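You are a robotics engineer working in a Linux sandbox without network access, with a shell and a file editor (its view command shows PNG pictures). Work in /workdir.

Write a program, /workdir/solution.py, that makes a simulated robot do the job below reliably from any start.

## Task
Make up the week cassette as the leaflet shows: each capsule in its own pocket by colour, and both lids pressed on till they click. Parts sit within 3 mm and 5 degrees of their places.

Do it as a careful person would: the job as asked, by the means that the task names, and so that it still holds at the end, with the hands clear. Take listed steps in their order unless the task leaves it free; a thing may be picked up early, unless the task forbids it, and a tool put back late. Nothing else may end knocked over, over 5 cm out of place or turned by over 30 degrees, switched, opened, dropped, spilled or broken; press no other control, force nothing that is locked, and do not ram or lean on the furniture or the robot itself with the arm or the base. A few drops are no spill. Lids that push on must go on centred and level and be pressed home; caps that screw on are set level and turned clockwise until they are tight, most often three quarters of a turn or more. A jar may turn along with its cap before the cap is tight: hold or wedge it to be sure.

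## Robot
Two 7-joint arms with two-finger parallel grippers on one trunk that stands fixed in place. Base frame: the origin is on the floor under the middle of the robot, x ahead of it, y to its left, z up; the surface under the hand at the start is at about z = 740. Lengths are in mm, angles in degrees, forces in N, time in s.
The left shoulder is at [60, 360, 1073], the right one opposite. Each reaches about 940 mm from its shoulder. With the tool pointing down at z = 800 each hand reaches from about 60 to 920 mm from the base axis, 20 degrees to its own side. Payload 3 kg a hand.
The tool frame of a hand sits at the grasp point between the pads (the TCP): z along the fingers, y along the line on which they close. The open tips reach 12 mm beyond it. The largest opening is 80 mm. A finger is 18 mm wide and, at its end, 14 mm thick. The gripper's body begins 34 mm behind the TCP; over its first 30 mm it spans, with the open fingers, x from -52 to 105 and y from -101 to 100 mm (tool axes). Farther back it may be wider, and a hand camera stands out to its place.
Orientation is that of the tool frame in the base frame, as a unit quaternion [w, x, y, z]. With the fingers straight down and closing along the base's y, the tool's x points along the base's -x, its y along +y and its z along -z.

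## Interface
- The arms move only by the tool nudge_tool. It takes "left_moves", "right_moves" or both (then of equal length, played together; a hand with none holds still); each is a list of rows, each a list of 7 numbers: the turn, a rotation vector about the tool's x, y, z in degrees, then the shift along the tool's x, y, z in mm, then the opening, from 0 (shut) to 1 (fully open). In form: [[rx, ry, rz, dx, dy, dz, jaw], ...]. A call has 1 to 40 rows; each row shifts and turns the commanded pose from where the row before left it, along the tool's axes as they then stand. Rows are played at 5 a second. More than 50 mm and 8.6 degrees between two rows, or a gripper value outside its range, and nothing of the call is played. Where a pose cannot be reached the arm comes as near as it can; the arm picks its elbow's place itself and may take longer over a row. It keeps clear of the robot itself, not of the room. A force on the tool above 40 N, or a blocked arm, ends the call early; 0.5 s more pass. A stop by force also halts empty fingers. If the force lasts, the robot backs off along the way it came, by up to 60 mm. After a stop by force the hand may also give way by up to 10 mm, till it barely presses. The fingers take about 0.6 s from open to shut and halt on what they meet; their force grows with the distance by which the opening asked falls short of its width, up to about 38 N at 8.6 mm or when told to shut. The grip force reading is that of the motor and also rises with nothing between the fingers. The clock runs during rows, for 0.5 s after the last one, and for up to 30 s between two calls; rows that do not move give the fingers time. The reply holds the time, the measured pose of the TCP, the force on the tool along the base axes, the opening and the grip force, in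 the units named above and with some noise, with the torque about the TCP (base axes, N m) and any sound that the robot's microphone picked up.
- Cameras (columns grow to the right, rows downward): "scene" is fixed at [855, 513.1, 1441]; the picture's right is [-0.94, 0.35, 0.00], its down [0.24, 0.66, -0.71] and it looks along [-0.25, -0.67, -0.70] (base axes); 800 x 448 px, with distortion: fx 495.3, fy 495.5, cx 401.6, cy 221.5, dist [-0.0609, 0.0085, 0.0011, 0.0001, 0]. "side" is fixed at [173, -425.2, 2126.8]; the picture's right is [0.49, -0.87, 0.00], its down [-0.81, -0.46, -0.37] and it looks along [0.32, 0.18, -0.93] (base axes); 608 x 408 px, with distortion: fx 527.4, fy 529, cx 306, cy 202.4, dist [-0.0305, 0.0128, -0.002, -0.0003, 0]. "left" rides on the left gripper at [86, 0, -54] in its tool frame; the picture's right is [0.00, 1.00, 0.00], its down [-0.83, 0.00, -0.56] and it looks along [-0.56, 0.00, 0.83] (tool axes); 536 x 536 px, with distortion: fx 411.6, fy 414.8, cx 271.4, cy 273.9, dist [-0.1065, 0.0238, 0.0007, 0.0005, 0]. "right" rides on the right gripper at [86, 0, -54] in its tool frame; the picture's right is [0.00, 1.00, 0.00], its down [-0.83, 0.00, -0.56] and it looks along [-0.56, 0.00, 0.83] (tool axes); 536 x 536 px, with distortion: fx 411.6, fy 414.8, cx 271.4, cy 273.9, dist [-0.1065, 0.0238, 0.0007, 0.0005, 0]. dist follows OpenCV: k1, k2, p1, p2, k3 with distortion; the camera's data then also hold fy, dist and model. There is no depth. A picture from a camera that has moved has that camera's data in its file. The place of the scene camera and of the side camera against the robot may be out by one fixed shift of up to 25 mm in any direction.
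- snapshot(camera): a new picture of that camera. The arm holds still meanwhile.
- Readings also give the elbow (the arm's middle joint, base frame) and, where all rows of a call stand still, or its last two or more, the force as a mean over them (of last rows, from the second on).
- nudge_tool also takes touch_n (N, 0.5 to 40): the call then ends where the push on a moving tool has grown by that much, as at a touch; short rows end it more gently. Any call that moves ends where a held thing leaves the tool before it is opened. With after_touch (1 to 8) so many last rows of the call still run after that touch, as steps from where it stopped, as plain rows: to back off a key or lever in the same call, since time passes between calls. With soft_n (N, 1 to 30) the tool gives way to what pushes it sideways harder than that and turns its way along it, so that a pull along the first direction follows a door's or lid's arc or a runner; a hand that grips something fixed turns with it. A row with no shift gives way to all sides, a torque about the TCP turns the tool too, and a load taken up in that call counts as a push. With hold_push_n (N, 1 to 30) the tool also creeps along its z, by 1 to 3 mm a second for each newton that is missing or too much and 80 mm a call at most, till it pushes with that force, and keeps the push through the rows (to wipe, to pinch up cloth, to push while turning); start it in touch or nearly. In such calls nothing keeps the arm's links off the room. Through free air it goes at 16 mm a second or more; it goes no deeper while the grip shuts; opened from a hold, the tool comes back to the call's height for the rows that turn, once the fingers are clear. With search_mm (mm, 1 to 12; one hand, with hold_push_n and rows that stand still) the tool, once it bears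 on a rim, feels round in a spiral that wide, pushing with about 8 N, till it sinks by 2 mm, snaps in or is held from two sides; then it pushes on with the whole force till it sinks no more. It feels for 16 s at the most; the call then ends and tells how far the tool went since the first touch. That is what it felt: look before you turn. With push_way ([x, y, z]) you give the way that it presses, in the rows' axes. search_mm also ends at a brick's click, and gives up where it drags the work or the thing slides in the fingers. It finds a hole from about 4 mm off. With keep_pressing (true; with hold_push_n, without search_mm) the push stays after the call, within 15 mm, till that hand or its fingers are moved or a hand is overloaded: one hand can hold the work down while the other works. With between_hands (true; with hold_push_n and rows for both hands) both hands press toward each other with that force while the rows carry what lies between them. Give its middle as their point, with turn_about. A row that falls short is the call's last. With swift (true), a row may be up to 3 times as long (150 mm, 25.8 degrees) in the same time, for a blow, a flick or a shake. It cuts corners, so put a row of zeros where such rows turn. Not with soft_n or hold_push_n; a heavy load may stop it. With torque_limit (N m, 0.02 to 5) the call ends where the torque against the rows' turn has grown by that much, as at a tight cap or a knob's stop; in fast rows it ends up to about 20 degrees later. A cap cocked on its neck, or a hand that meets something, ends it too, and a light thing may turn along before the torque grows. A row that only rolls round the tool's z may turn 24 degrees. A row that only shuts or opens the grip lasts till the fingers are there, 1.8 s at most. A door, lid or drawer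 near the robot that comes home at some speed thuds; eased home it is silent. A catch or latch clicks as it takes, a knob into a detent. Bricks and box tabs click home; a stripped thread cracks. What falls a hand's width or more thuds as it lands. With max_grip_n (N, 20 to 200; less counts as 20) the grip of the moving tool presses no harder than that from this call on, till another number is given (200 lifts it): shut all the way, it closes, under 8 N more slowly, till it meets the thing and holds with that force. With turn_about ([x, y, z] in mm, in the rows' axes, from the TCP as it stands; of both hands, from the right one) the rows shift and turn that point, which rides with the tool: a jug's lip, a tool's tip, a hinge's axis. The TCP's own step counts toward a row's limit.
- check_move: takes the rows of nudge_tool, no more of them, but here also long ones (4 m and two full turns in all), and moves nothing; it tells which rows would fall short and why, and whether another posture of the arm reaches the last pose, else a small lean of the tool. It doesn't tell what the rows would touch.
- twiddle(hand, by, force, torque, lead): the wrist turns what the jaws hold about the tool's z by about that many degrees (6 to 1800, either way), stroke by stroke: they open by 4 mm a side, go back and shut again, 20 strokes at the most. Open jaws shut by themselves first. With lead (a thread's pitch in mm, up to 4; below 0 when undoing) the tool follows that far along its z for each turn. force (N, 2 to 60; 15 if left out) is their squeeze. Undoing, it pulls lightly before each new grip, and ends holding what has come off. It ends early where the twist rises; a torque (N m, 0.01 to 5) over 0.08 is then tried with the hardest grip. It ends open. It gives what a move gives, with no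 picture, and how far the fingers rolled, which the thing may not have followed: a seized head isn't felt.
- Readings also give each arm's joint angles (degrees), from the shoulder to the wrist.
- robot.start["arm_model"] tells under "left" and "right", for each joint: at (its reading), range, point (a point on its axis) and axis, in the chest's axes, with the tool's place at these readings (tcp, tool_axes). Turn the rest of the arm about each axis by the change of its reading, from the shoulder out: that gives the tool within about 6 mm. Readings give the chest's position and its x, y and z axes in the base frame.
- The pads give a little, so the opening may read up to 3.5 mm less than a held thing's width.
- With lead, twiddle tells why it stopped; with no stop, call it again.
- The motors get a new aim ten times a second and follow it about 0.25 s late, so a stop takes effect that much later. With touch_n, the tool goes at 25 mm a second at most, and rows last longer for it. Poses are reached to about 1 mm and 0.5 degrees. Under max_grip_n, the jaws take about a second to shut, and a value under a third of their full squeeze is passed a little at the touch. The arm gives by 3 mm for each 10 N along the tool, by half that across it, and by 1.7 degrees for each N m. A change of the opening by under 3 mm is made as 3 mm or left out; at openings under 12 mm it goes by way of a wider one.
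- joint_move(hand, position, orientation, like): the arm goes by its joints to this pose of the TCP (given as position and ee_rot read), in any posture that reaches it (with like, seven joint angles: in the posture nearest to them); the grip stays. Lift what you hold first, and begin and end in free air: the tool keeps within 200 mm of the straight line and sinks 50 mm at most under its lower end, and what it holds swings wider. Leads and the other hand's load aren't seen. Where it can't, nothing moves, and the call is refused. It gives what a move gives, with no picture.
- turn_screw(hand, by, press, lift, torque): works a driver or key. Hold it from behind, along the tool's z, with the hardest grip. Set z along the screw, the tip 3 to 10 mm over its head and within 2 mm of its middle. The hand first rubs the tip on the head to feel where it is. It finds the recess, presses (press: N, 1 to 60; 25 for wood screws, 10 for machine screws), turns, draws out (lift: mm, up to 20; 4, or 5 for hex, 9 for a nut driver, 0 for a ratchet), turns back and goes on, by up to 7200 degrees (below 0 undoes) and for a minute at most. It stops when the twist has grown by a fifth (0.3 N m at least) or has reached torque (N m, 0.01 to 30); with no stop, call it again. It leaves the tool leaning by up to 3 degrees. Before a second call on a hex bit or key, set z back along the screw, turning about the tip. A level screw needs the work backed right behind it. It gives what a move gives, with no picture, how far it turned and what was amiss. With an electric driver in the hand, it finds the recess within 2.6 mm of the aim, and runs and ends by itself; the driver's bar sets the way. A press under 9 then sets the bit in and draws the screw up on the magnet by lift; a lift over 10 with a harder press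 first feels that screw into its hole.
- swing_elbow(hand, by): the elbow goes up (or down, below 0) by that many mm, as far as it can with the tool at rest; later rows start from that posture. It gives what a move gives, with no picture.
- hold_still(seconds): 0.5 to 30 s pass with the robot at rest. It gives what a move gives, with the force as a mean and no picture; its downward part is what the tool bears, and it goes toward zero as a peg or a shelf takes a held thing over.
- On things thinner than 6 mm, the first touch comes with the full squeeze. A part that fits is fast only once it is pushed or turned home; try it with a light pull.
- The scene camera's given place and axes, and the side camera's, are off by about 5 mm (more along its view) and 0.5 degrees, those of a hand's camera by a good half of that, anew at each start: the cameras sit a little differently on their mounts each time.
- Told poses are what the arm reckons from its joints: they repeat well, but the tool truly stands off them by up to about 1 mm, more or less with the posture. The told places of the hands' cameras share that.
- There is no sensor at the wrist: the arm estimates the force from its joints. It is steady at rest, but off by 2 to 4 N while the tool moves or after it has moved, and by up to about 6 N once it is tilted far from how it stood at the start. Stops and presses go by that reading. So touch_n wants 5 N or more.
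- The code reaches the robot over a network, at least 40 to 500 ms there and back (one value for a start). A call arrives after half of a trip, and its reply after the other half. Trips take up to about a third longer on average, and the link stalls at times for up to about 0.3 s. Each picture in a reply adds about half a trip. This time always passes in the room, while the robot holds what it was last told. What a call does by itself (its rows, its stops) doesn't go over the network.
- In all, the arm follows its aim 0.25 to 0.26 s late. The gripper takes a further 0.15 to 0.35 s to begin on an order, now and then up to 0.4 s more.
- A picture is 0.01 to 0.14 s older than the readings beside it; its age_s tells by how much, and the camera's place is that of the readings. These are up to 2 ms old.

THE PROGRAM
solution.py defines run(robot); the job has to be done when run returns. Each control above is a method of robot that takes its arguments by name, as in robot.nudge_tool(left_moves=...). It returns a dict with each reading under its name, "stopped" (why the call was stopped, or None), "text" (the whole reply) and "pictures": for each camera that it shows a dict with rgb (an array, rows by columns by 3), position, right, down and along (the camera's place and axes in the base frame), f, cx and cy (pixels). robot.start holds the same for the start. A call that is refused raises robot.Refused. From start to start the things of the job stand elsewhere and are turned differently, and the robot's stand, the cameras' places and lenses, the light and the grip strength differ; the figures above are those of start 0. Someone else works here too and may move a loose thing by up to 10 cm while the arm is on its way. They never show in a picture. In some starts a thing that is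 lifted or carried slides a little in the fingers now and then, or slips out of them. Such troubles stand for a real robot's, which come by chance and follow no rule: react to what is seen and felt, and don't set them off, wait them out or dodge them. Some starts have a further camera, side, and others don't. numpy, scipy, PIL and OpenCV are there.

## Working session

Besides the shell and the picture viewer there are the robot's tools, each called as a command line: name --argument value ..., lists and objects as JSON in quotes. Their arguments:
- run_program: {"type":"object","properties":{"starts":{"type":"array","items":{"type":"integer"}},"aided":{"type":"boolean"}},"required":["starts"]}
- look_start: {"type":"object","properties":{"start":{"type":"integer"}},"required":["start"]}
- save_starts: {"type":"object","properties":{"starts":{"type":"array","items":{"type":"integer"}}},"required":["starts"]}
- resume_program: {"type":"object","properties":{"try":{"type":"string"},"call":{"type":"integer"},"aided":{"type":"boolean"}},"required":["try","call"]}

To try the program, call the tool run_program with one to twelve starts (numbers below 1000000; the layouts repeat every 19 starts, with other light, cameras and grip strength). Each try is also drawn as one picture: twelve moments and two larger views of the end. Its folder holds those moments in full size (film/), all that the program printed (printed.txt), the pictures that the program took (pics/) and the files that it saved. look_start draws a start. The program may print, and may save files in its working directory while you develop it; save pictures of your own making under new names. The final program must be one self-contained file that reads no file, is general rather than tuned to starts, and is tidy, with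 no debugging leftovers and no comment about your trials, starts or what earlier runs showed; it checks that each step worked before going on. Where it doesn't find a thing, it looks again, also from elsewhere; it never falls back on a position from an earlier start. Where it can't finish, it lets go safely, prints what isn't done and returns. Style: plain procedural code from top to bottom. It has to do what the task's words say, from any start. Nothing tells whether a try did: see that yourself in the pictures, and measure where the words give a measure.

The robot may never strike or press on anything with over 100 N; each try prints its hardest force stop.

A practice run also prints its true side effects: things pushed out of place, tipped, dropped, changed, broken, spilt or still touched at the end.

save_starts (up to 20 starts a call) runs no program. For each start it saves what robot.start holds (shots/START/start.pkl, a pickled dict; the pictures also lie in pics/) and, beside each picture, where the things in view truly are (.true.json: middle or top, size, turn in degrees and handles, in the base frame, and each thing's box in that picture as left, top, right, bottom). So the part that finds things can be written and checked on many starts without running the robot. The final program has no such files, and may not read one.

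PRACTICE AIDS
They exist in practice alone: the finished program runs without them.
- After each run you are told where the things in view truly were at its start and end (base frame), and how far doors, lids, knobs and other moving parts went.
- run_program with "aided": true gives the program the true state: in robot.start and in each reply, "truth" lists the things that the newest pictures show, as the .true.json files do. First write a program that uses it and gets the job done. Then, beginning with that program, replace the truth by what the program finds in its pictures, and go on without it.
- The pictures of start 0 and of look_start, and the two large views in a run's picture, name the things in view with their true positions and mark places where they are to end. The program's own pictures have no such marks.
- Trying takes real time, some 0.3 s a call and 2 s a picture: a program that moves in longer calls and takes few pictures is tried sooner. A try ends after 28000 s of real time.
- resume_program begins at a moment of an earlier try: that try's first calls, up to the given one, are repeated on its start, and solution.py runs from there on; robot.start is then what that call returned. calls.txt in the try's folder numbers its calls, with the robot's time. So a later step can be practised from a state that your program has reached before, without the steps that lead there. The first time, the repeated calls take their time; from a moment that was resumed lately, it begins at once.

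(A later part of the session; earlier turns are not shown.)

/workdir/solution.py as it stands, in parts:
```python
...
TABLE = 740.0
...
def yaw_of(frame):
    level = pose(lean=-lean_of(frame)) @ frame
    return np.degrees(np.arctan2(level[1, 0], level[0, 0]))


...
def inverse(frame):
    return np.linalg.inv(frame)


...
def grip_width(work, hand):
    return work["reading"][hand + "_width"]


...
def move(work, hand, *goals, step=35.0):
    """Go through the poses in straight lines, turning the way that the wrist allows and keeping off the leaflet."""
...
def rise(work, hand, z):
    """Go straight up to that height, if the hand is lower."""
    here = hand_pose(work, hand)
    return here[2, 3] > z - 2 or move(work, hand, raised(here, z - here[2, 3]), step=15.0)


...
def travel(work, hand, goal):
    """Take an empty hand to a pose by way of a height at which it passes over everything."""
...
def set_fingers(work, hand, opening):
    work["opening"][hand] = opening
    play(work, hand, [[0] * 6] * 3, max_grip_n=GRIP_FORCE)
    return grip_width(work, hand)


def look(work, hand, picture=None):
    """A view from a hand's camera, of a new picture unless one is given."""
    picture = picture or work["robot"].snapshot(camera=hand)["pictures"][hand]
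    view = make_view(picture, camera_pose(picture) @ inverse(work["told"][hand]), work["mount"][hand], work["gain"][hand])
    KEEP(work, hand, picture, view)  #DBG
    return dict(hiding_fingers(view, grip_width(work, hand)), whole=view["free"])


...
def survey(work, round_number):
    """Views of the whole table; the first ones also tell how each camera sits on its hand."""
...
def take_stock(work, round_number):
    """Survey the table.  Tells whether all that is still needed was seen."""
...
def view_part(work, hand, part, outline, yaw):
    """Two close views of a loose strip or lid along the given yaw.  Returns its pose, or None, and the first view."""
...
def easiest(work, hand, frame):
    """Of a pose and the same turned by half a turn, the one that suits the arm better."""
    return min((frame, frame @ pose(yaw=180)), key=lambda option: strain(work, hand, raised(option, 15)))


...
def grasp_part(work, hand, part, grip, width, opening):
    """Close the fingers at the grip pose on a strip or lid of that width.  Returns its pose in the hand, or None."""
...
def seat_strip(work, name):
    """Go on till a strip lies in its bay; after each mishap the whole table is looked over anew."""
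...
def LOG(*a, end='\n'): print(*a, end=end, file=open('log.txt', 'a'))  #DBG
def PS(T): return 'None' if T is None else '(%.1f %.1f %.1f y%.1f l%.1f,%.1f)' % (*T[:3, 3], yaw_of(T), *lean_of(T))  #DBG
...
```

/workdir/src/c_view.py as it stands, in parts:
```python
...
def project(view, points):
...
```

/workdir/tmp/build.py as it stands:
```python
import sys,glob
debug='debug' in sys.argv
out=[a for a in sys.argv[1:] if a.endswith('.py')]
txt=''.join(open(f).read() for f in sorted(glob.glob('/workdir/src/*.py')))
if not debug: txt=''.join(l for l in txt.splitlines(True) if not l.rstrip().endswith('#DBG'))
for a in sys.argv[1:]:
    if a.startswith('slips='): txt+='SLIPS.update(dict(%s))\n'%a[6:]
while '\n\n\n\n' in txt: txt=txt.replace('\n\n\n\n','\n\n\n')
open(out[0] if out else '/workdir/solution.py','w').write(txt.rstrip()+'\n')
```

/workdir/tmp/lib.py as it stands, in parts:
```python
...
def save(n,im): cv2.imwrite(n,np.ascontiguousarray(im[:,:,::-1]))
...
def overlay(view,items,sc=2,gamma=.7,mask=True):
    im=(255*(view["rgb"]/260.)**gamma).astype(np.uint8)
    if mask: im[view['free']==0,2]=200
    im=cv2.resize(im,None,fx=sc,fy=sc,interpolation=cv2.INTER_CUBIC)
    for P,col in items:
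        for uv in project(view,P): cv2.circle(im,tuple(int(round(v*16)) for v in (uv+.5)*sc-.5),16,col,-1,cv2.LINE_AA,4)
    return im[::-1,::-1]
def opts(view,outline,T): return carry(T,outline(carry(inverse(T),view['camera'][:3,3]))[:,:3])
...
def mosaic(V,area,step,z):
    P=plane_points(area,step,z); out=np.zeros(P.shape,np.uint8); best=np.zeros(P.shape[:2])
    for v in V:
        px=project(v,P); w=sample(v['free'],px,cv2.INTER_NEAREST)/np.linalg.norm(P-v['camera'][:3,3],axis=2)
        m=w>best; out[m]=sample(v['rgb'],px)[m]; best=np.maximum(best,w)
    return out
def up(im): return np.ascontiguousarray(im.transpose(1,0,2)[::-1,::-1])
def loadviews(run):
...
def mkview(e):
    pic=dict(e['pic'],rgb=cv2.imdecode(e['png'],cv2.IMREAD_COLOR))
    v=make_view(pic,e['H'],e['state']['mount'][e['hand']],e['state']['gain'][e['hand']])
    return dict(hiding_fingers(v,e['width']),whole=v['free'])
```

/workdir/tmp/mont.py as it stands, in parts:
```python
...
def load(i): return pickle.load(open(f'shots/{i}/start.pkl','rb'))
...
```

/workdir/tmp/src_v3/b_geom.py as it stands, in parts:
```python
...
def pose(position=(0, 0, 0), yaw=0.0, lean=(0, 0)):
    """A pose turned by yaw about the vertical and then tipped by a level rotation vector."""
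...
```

View /workdir/runs/016_start10/film.png

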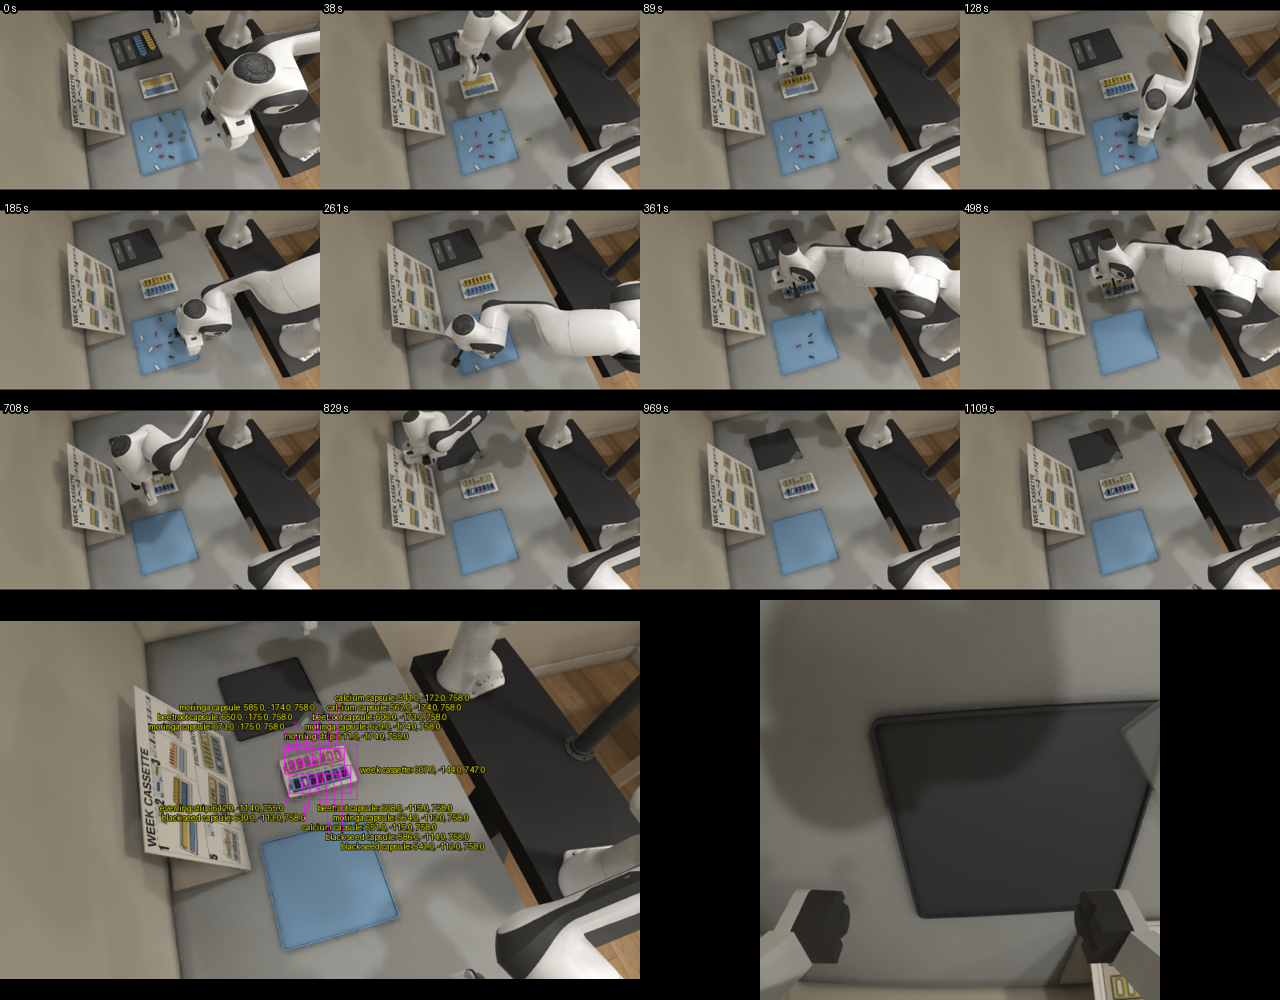

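```bash
cd /workdir && cat > tmp/g1.py <<'E'
exec(open('/workdir/tmp/lib.py').read())
E=loadviews('016_start10')
V=[mkview(E[n]) for n in range(96,105)]
ims=[overlay(v,[],sc=1,gamma=.6,mask=False) for v in V[3:]]
m=up(mosaic(V,(380,780,-600,-64),0.75,750)); m=(255*(m/255.)**.6).astype(np.uint8)
top=np.hstack(ims[:3]); bot=np.hstack(ims[3:])
save('/workdir/tmp/o.png',np.vstack([top,bot])); save('/workdir/tmp/a.png',m)
E
python3 tmp/g1.py
```

```text
(no output)
```

View /workdir/tmp/o.png

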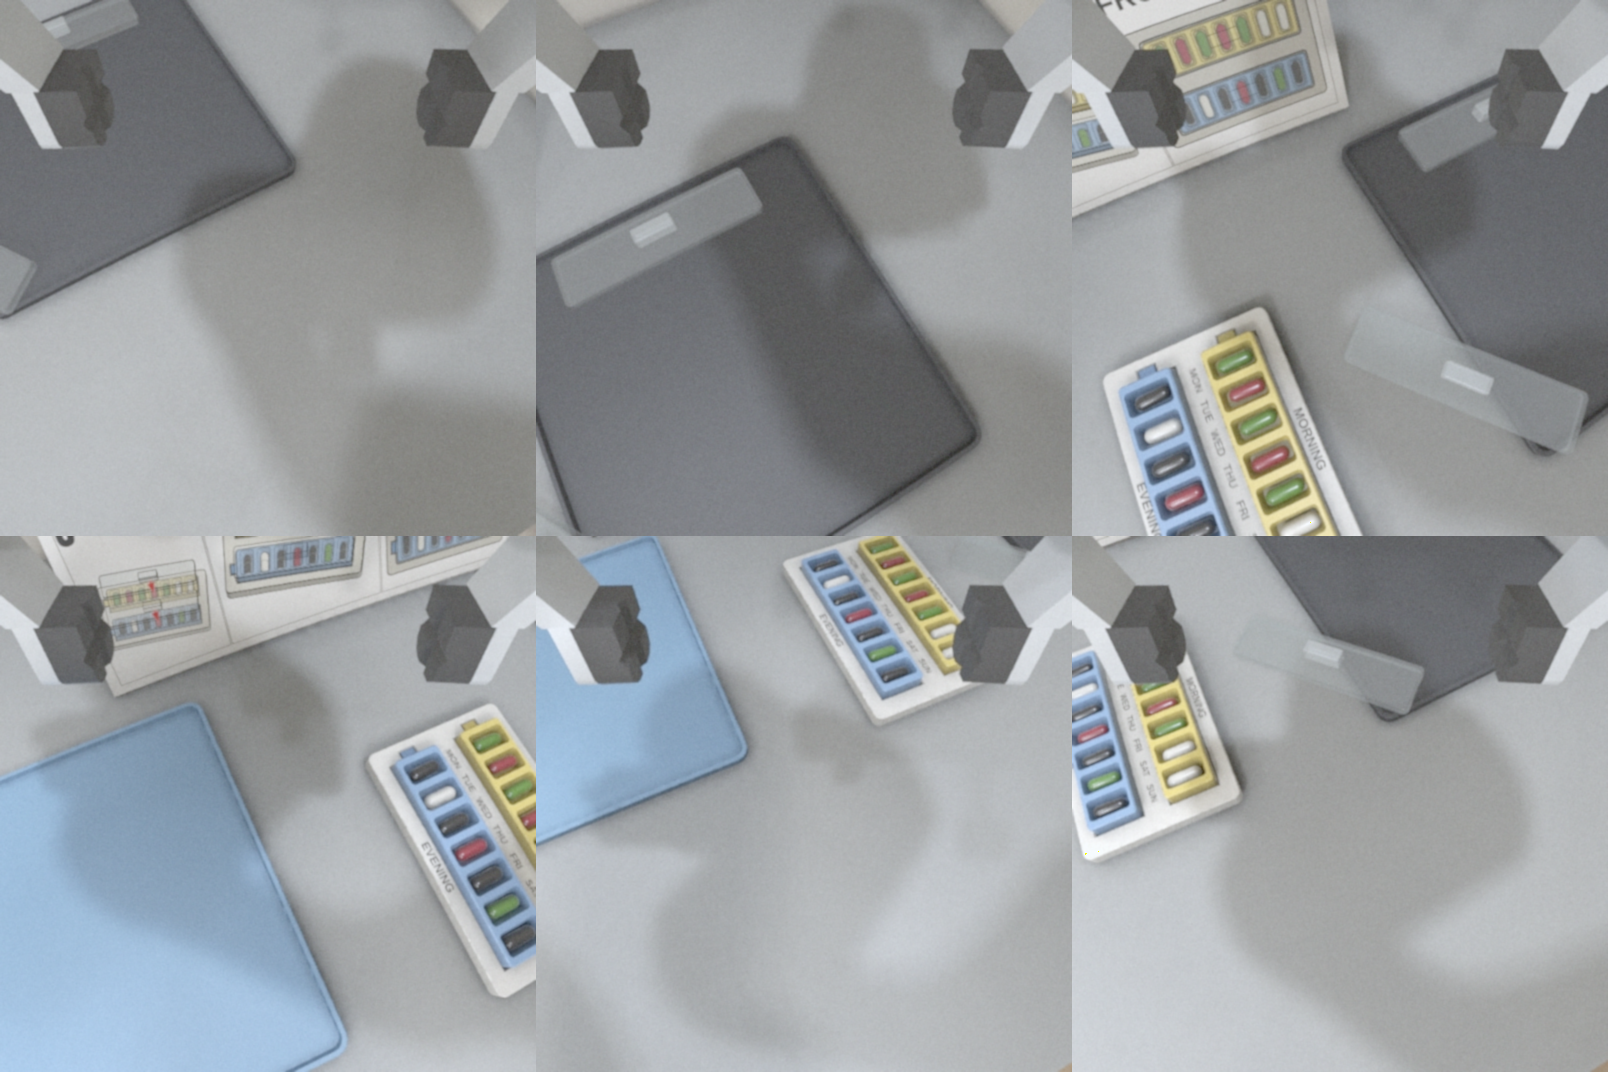

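```bash
cd /workdir && grep -H "left the tool" runs/0*/log.txt runs/0*/printed.txt | cut -c1-220; for s in 11 13; do echo "== $s"; grep -B12 -A4 "MISHAP" runs/016_start$s/log.txt | cut -c1-220; done
```

```text
runs/008_start5/log.txt:stopped left in row 5 (left hand): the held thing left the tool; the commanded pose is now the measured one (725.6 200.3 796.8 y-59.9 l0.1,0.1)
runs/008_start9/log.txt:stopped left in row 3 (left hand): the held thing left the tool; the commanded pose is now the measured one (719.1 103.3 796.3 y-78.0 l-1.8,-5.5)
runs/015_start19/log.txt:stopped right in row 4 (right hand): the held thing left the tool; the commanded pose is now the measured one (686.1 -204.4 804.0 y52.9 l-1.9,-3.1)
runs/015_start19/log.txt:stopped right in row 4 (right hand): the held thing left the tool; the commanded pose is now the measured one (639.4 -168.4 805.2 y52.5 l0.0,-1.1)
runs/015_start21/log.txt:stopped right in row 3 (right hand): the held thing left the tool; the commanded pose is now the measured one (630.9 -424.3 828.4 y90.2 l0.0,0.0)
runs/016_start10/log.txt:stopped right in row 10 (right hand): the held thing left the tool; the commanded pose is now the measured one (595.9 -291.4 804.9 y28.2 l-0.2,0.2)
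== 11
   #100 held (0.4 0.0 -14.7 y0.0 l0.0,-0.0) 0.96 (1.2 -0.0 -14.4 y0.2 l-0.1,0.5) 0.94
   #101 held (0.4 0.0 -14.7 y0.0 l0.0,-0.0) 0.97 (0.1 0.1 -13.3 y-0.1 l-0.0,1.1) 0.9
   #102 held (0.4 0.0 -14.7 y0.0 l0.0,-0.0) 0.99 (-1.0 -0.2 -13.7 y-0.2 l-0.1,0.5) 0.96
cassette (693.6 -201.3 754.6 y-102.0 l-0.1,0.1) 0.97 0.58 T[694 -201 747 y-102 t0]
strip under lid (0.0 0.0 -0.0 y-0.0 l0.0,-0.0) 0.97
settle 1.11 0.43
lowered (0.3 -0.5 0.5 y-0.2 l-0.1,0.0) [0.0, -0.6, 5.4] None
heard snap
stopped right in row 9 (right hand): touch (723.7 -207.6 780.6 y77.8 l-0.1,-0.4)
pressed 18 (0.5 -0.7 -0.7 y-0.2 l-0.4,0.0) [0.8, -0.2, -0.3]
   #103 part (832.4 -488.9 743.5 y88.9 l1.4,-0.2) 0.76 1.0 T[723 -204 755 y-102 t0]
   #104 part (831.4 -489.4 744.5 y89.7 l1.2,-0.8) 0.44 1.0 T[723 -204 755 y-102 t0]
MISHAP
   #105    #106    #107    #108    #109    #110    #111    #112    #113 parts (692.5 -200.8 753.3 y-102.1 l0.2,-0.3) mat (719.5 64.8 747.9 y0.7 l-0.0,0.0) (737.9 -461.4 749.1 y88.8 l-0.0,0.6)
capsules
   #114 part (737.7 -462.5 751.4 y89.0 l-0.2,0.3) 1.0 1.0 T[723 -204 755 y-102 t0]
   #115 part (737.7 -462.5 751.7 y89.0 l-0.3,0.2) 1.0 1.0 T[723 -204 755 y-102 t0]
== 13
stopped right in row 8 (right hand): touch (624.5 -122.5 769.5 y149.4 l-0.1,-0.2)
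lowered (-2.1 -0.7 0.4 y-0.1 l-0.1,0.2) [-1.7, -0.8, 2.3] None
   #16 cassette (609.7 -149.0 754.2 y-30.7 l0.1,0.3) 0.92 0.86 T[609 -149 747 y-31 t0]
sits (0.2 0.2 -0.0 y0.1 l-0.0,0.3) 0.93
=== strip evening 105.9
   #17 part (615.7 -443.6 762.1 y84.7 l0.1,-0.1) 1.0 1.0 T[616 -440 753 y-95 t0]
   #18 part (615.7 -443.5 762.1 y84.7 l0.1,0.0) 0.97 1.0 T[616 -440 753 y-95 t0]
tab [-0.5   0.   -0.02]
settle 0.86 0.42
stopped right in row 7 (right hand): touch (616.8 -443.5 774.0 y85.1 l-0.1,0.1)
grasp (0.2 -1.0 7.4 y0.3 l0.0,0.2)
width 42.2
MISHAP
   #19    #20    #21    #22    #23    #24    #25    #26    #27 parts (610.0 -148.9 753.9 y-30.7 l0.1,-0.1) mat (664.9 124.5 748.1 y-0.2 l-0.0,0.0) e(565.4 -485.8 761.9 y80.9 l0.2,-0.4) (755.9 -457.1 751.8 y84.6 l-0.1,1.3
capsules gre[575 100] bla[614 112] bla[611 234] bla[635 150] gre[579   8] bla[650   7] red[668 184] gre[507 215] red[695 149] red[716  69] gre[472 143] whi[755 199] whi[767  29] whi[756 150]
   #28 part (565.3 -485.2 762.0 y80.8 l0.1,-0.2) 1.0 1.0 T[566 -482 753 y-99 t0]
   #29 part (565.3 -485.4 762.3 y80.8 l0.1,-0.0) 0.99 1.0 T[566 -482 753 y-99 t0]
```

```bash
cd /workdir && cat > tmp/g2.py <<'E'
exec(open('/workdir/tmp/lib.py').read())
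E=loadviews('016_start10'); F=loadviews('016_start11')
def crop(v,p,half,out=400):
    c=project(v,np.array([p],float))[0]; im=(255*(np.clip(v['rgb'],0,260)/260.)**.8).astype(np.uint8)
    im=cv2.getRectSubPix(im,(2*half,2*half),tuple(map(float,c))); return cv2.resize(im,(out,out),interpolation=cv2.INTER_CUBIC)[::-1,::-1]
ims=[crop(mkview(E[116]),(607,-174,770),130),crop(mkview(E[119]),(607,-174,770),100),crop(mkview(E[191]),(607,-174,770),200),crop(mkview(E[116]),(590,-300,755),130)]
ims+=[crop(mkview(F[110]),(723,-207,770),130),crop(mkview(F[119]),(723,-207,770),200),crop(mkview(F[120]),(665,-194,770),200),crop(mkview(F[104]),(800,-470,750),260)]
save('/workdir/tmp/o.png',np.vstack([np.hstack(ims[:4]),np.hstack(ims[4:])]))
E
python3 tmp/g2.py; grep parts runs/016_start11/log.txt | cut -c1-330
```

```text
parts (692.3 -200.4 752.5 y-102.1 l0.1,0.1) mat (719.7 64.7 748.0 y0.7 l-0.0,0.0) m(622.1 -486.7 761.5 y88.8 l0.8,-0.0) e(679.2 -465.6 761.0 y89.2 l0.7,-0.1) (761.1 -489.7 750.0 y89.0 l0.2,0.0) (835.2 -491.4 745.1 y88.6 l-0.1,-0.2)
   #105    #106    #107    #108    #109    #110    #111    #112    #113 parts (692.5 -200.8 753.3 y-102.1 l0.2,-0.3) mat (719.5 64.8 747.9 y0.7 l-0.0,0.0) (737.9 -461.4 749.1 y88.8 l-0.0,0.6)
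```

View /workdir/tmp/o.png

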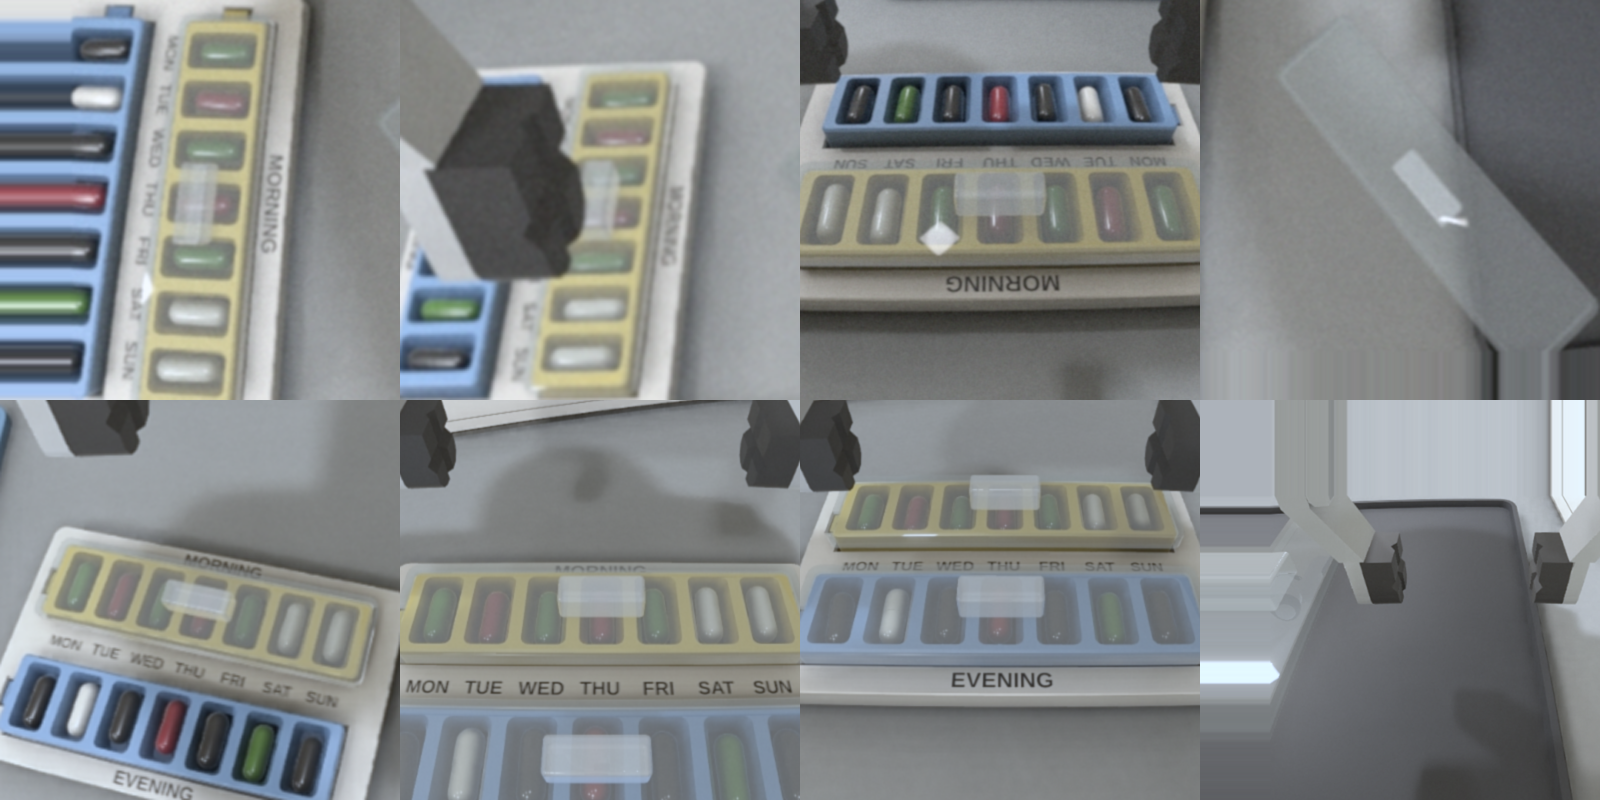

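```bash
cd /workdir && cat > tmp/g2.py <<'E'
exec(open('/workdir/tmp/lib.py').read())
F=loadviews('016_start11')
ims=[]
for n in (5,6,103):
    v=mkview(F[n]); T=pose((835.2,-491.4,745.1),88.6) if n<100 else pose((832.4,-488.9,743.5),88.9,(1.4,-.2))
    ims.append(overlay(v,[(opts(v,lid_outline,T),(255,0,0))],sc=1,mask=False))
save('/workdir/tmp/o.png',np.hstack(ims))
E
python3 tmp/g2.py
```

```text
(no output)
```

View /workdir/tmp/o.png

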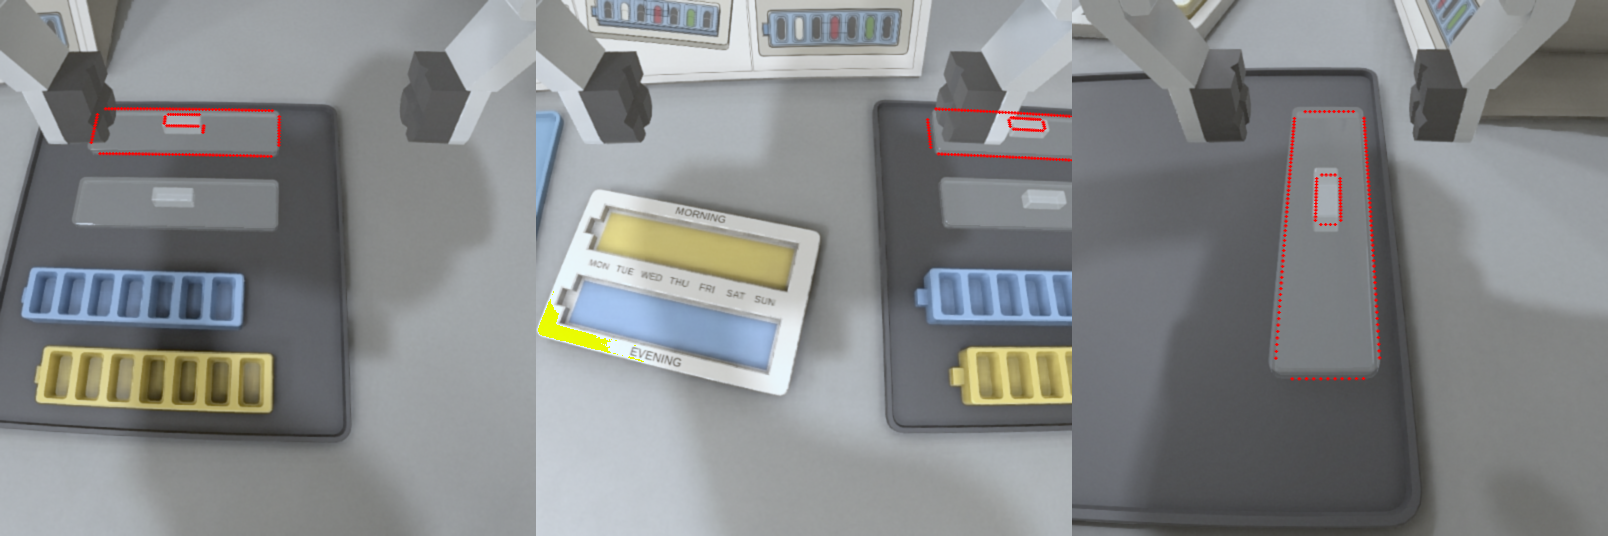

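```bash
cd /workdir && cat > tmp/drv_drop.py <<'E'

def fetch(work, part, outline, grip, width, opening):
    hand = "right"
    work["opening"][hand] = 60
    part = easiest(work, hand, part)
    part, view = view_part(work, hand, part, outline, yaw_of(part))
    if part is None: return None
    return grasp_part(work, hand, part, grip, width, opening)


def drop(work, kind, part, place, height, roll=0):
    hand = "right"
    held = fetch(work, part, *((strip_outline, pose((0, 0, 4.5)), 38, 43) if kind == 'strip' else (lid_outline, pose((0, 0, 14.9)), 12, 24)))
    if held is None: return None
    goal = easiest(work, hand, pose((place[0, 3], place[1, 3], height), yaw_of(place))) @ pose(lean=(roll, 0)) @ inverse(held)
    rise(work, hand, goal[2, 3]); move(work, hand, goal)
    set_fingers(work, hand, grip_width(work, hand) + 7)
    LOG('DROP', kind, PS(goal @ held))
    rise(work, hand, TABLE + 110)
    return pose((place[0, 3], place[1, 3], 762), yaw_of(goal))


def make_up(work):
    for k in range(3):
        if take_stock(work, k): break
    seed = int(abs(work['robot'].start['left_position'][0]) * 10)
    rng = np.random.default_rng(seed); u = rng.uniform
    variant = min(VARIANTS, key=lambda v: np.linalg.norm(np.array(v[0]) - work['cassette'][:2, 3]))[1]
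    LOG('VARIANT', variant)
    C = lambda x, y, yaw: work['cassette'] @ pose((x, y, 0), yaw)
    tray = np.mean([s[:3, 3] for s in work['strips'].values()], axis=0)
    places = []
    if variant == 'A':
        places.append(drop(work, 'strip', work['strips'].pop('morning'), C(u(-30, 30), u(-70, 70), u(-25, 25)), 787))
        places.append(drop(work, 'strip', work['strips'].pop('evening'), pose(tray + (u(-90, -30), u(-30, 30), 0), 90 + u(-25, 25)), 815, 65 * rng.choice((-1, 1))))
    else:
        seat_strip(work, 'morning')
        if variant == 'B':
            places.append(drop(work, 'strip', work['strips'].pop('evening'), C(u(-30, 30), u(-70, 0), u(-20, 20)), 787))
        else:
            seat_strip(work, 'evening')
    take_stock(work, 0)
    lids = list(work['lids'])
    for k, lid in enumerate(lids):
        if variant == 'C':
            place = C(u(-25, 25), (1 - 2 * k) * u(25, 80), u(-20, 20))
        elif k == 0:
            place = pose((440 + u(-20, 20), work['cassette'][1, 3] + u(-60, 60), 0), 90 + u(-30, 30))
        elif variant == 'B':
            place = C(u(-25, 25), u(55, 80), u(-20, 20))
        else:
            place = pose((430 + u(-20, 20), work['cassette'][1, 3] - 230, 0), u(0, 180))
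        places.append(drop(work, 'lid', lid, place, 795))
    for k in range(3):
        LOG('SURVEY'); survey(work, k)
    work['opening']['right'] = 50
    for place in places:
        if place is not None:
            LOG('CLOSE', PS(place))
            for back, height in ((45, 100), (12, 50)):
                travel(work, 'right', place @ pose((-back, 0, height))); look(work, 'right')
    return ['collected']
E
python3 - <<'E'
exec(open('/workdir/tmp/lib.py').read())
out=[]
for n in range(19):
    import re
    f=glob.glob(f'/workdir/shots/{n}/**/*scene*.true.json',recursive=True)[0]
    t=json.load(open(f)); t=t if isinstance(t,list) else t.get('things',t)
    c=[x for x in t if 'cassette' in x['name']][0]
    out.append((c['centre'][:2],'ABC'[n%3]))
open('/workdir/tmp/drv_drop.py','a').write('\nVARIANTS=%r\n'%out); print(out)
E
python3 tmp/build.py debug && cat tmp/drv_drop.py >> solution.py
```

```text
[([663.0, -188.0], 'A'), ([618.0, -96.0], 'B'), ([681.0, -155.0], 'C'), ([643.0, -177.0], 'A'), ([656.0, -113.0], 'B'), ([693.0, -38.0], 'C'), ([665.0, -183.0], 'A'), ([676.0, -114.0], 'B'), ([600.0, -214.0], 'C'), ([616.0, -265.0], 'A'), ([608.0, -145.0], 'B'), ([694.0, -201.0], 'C'), ([621.0, -258.0], 'A'), ([608.0, -149.0], 'B'), ([753.0, -87.0], 'C'), ([695.0, -74.0], 'A'), ([643.0, -121.0], 'B'), ([708.0, -140.0], 'C'), ([652.0, -243.0], 'A')]
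```

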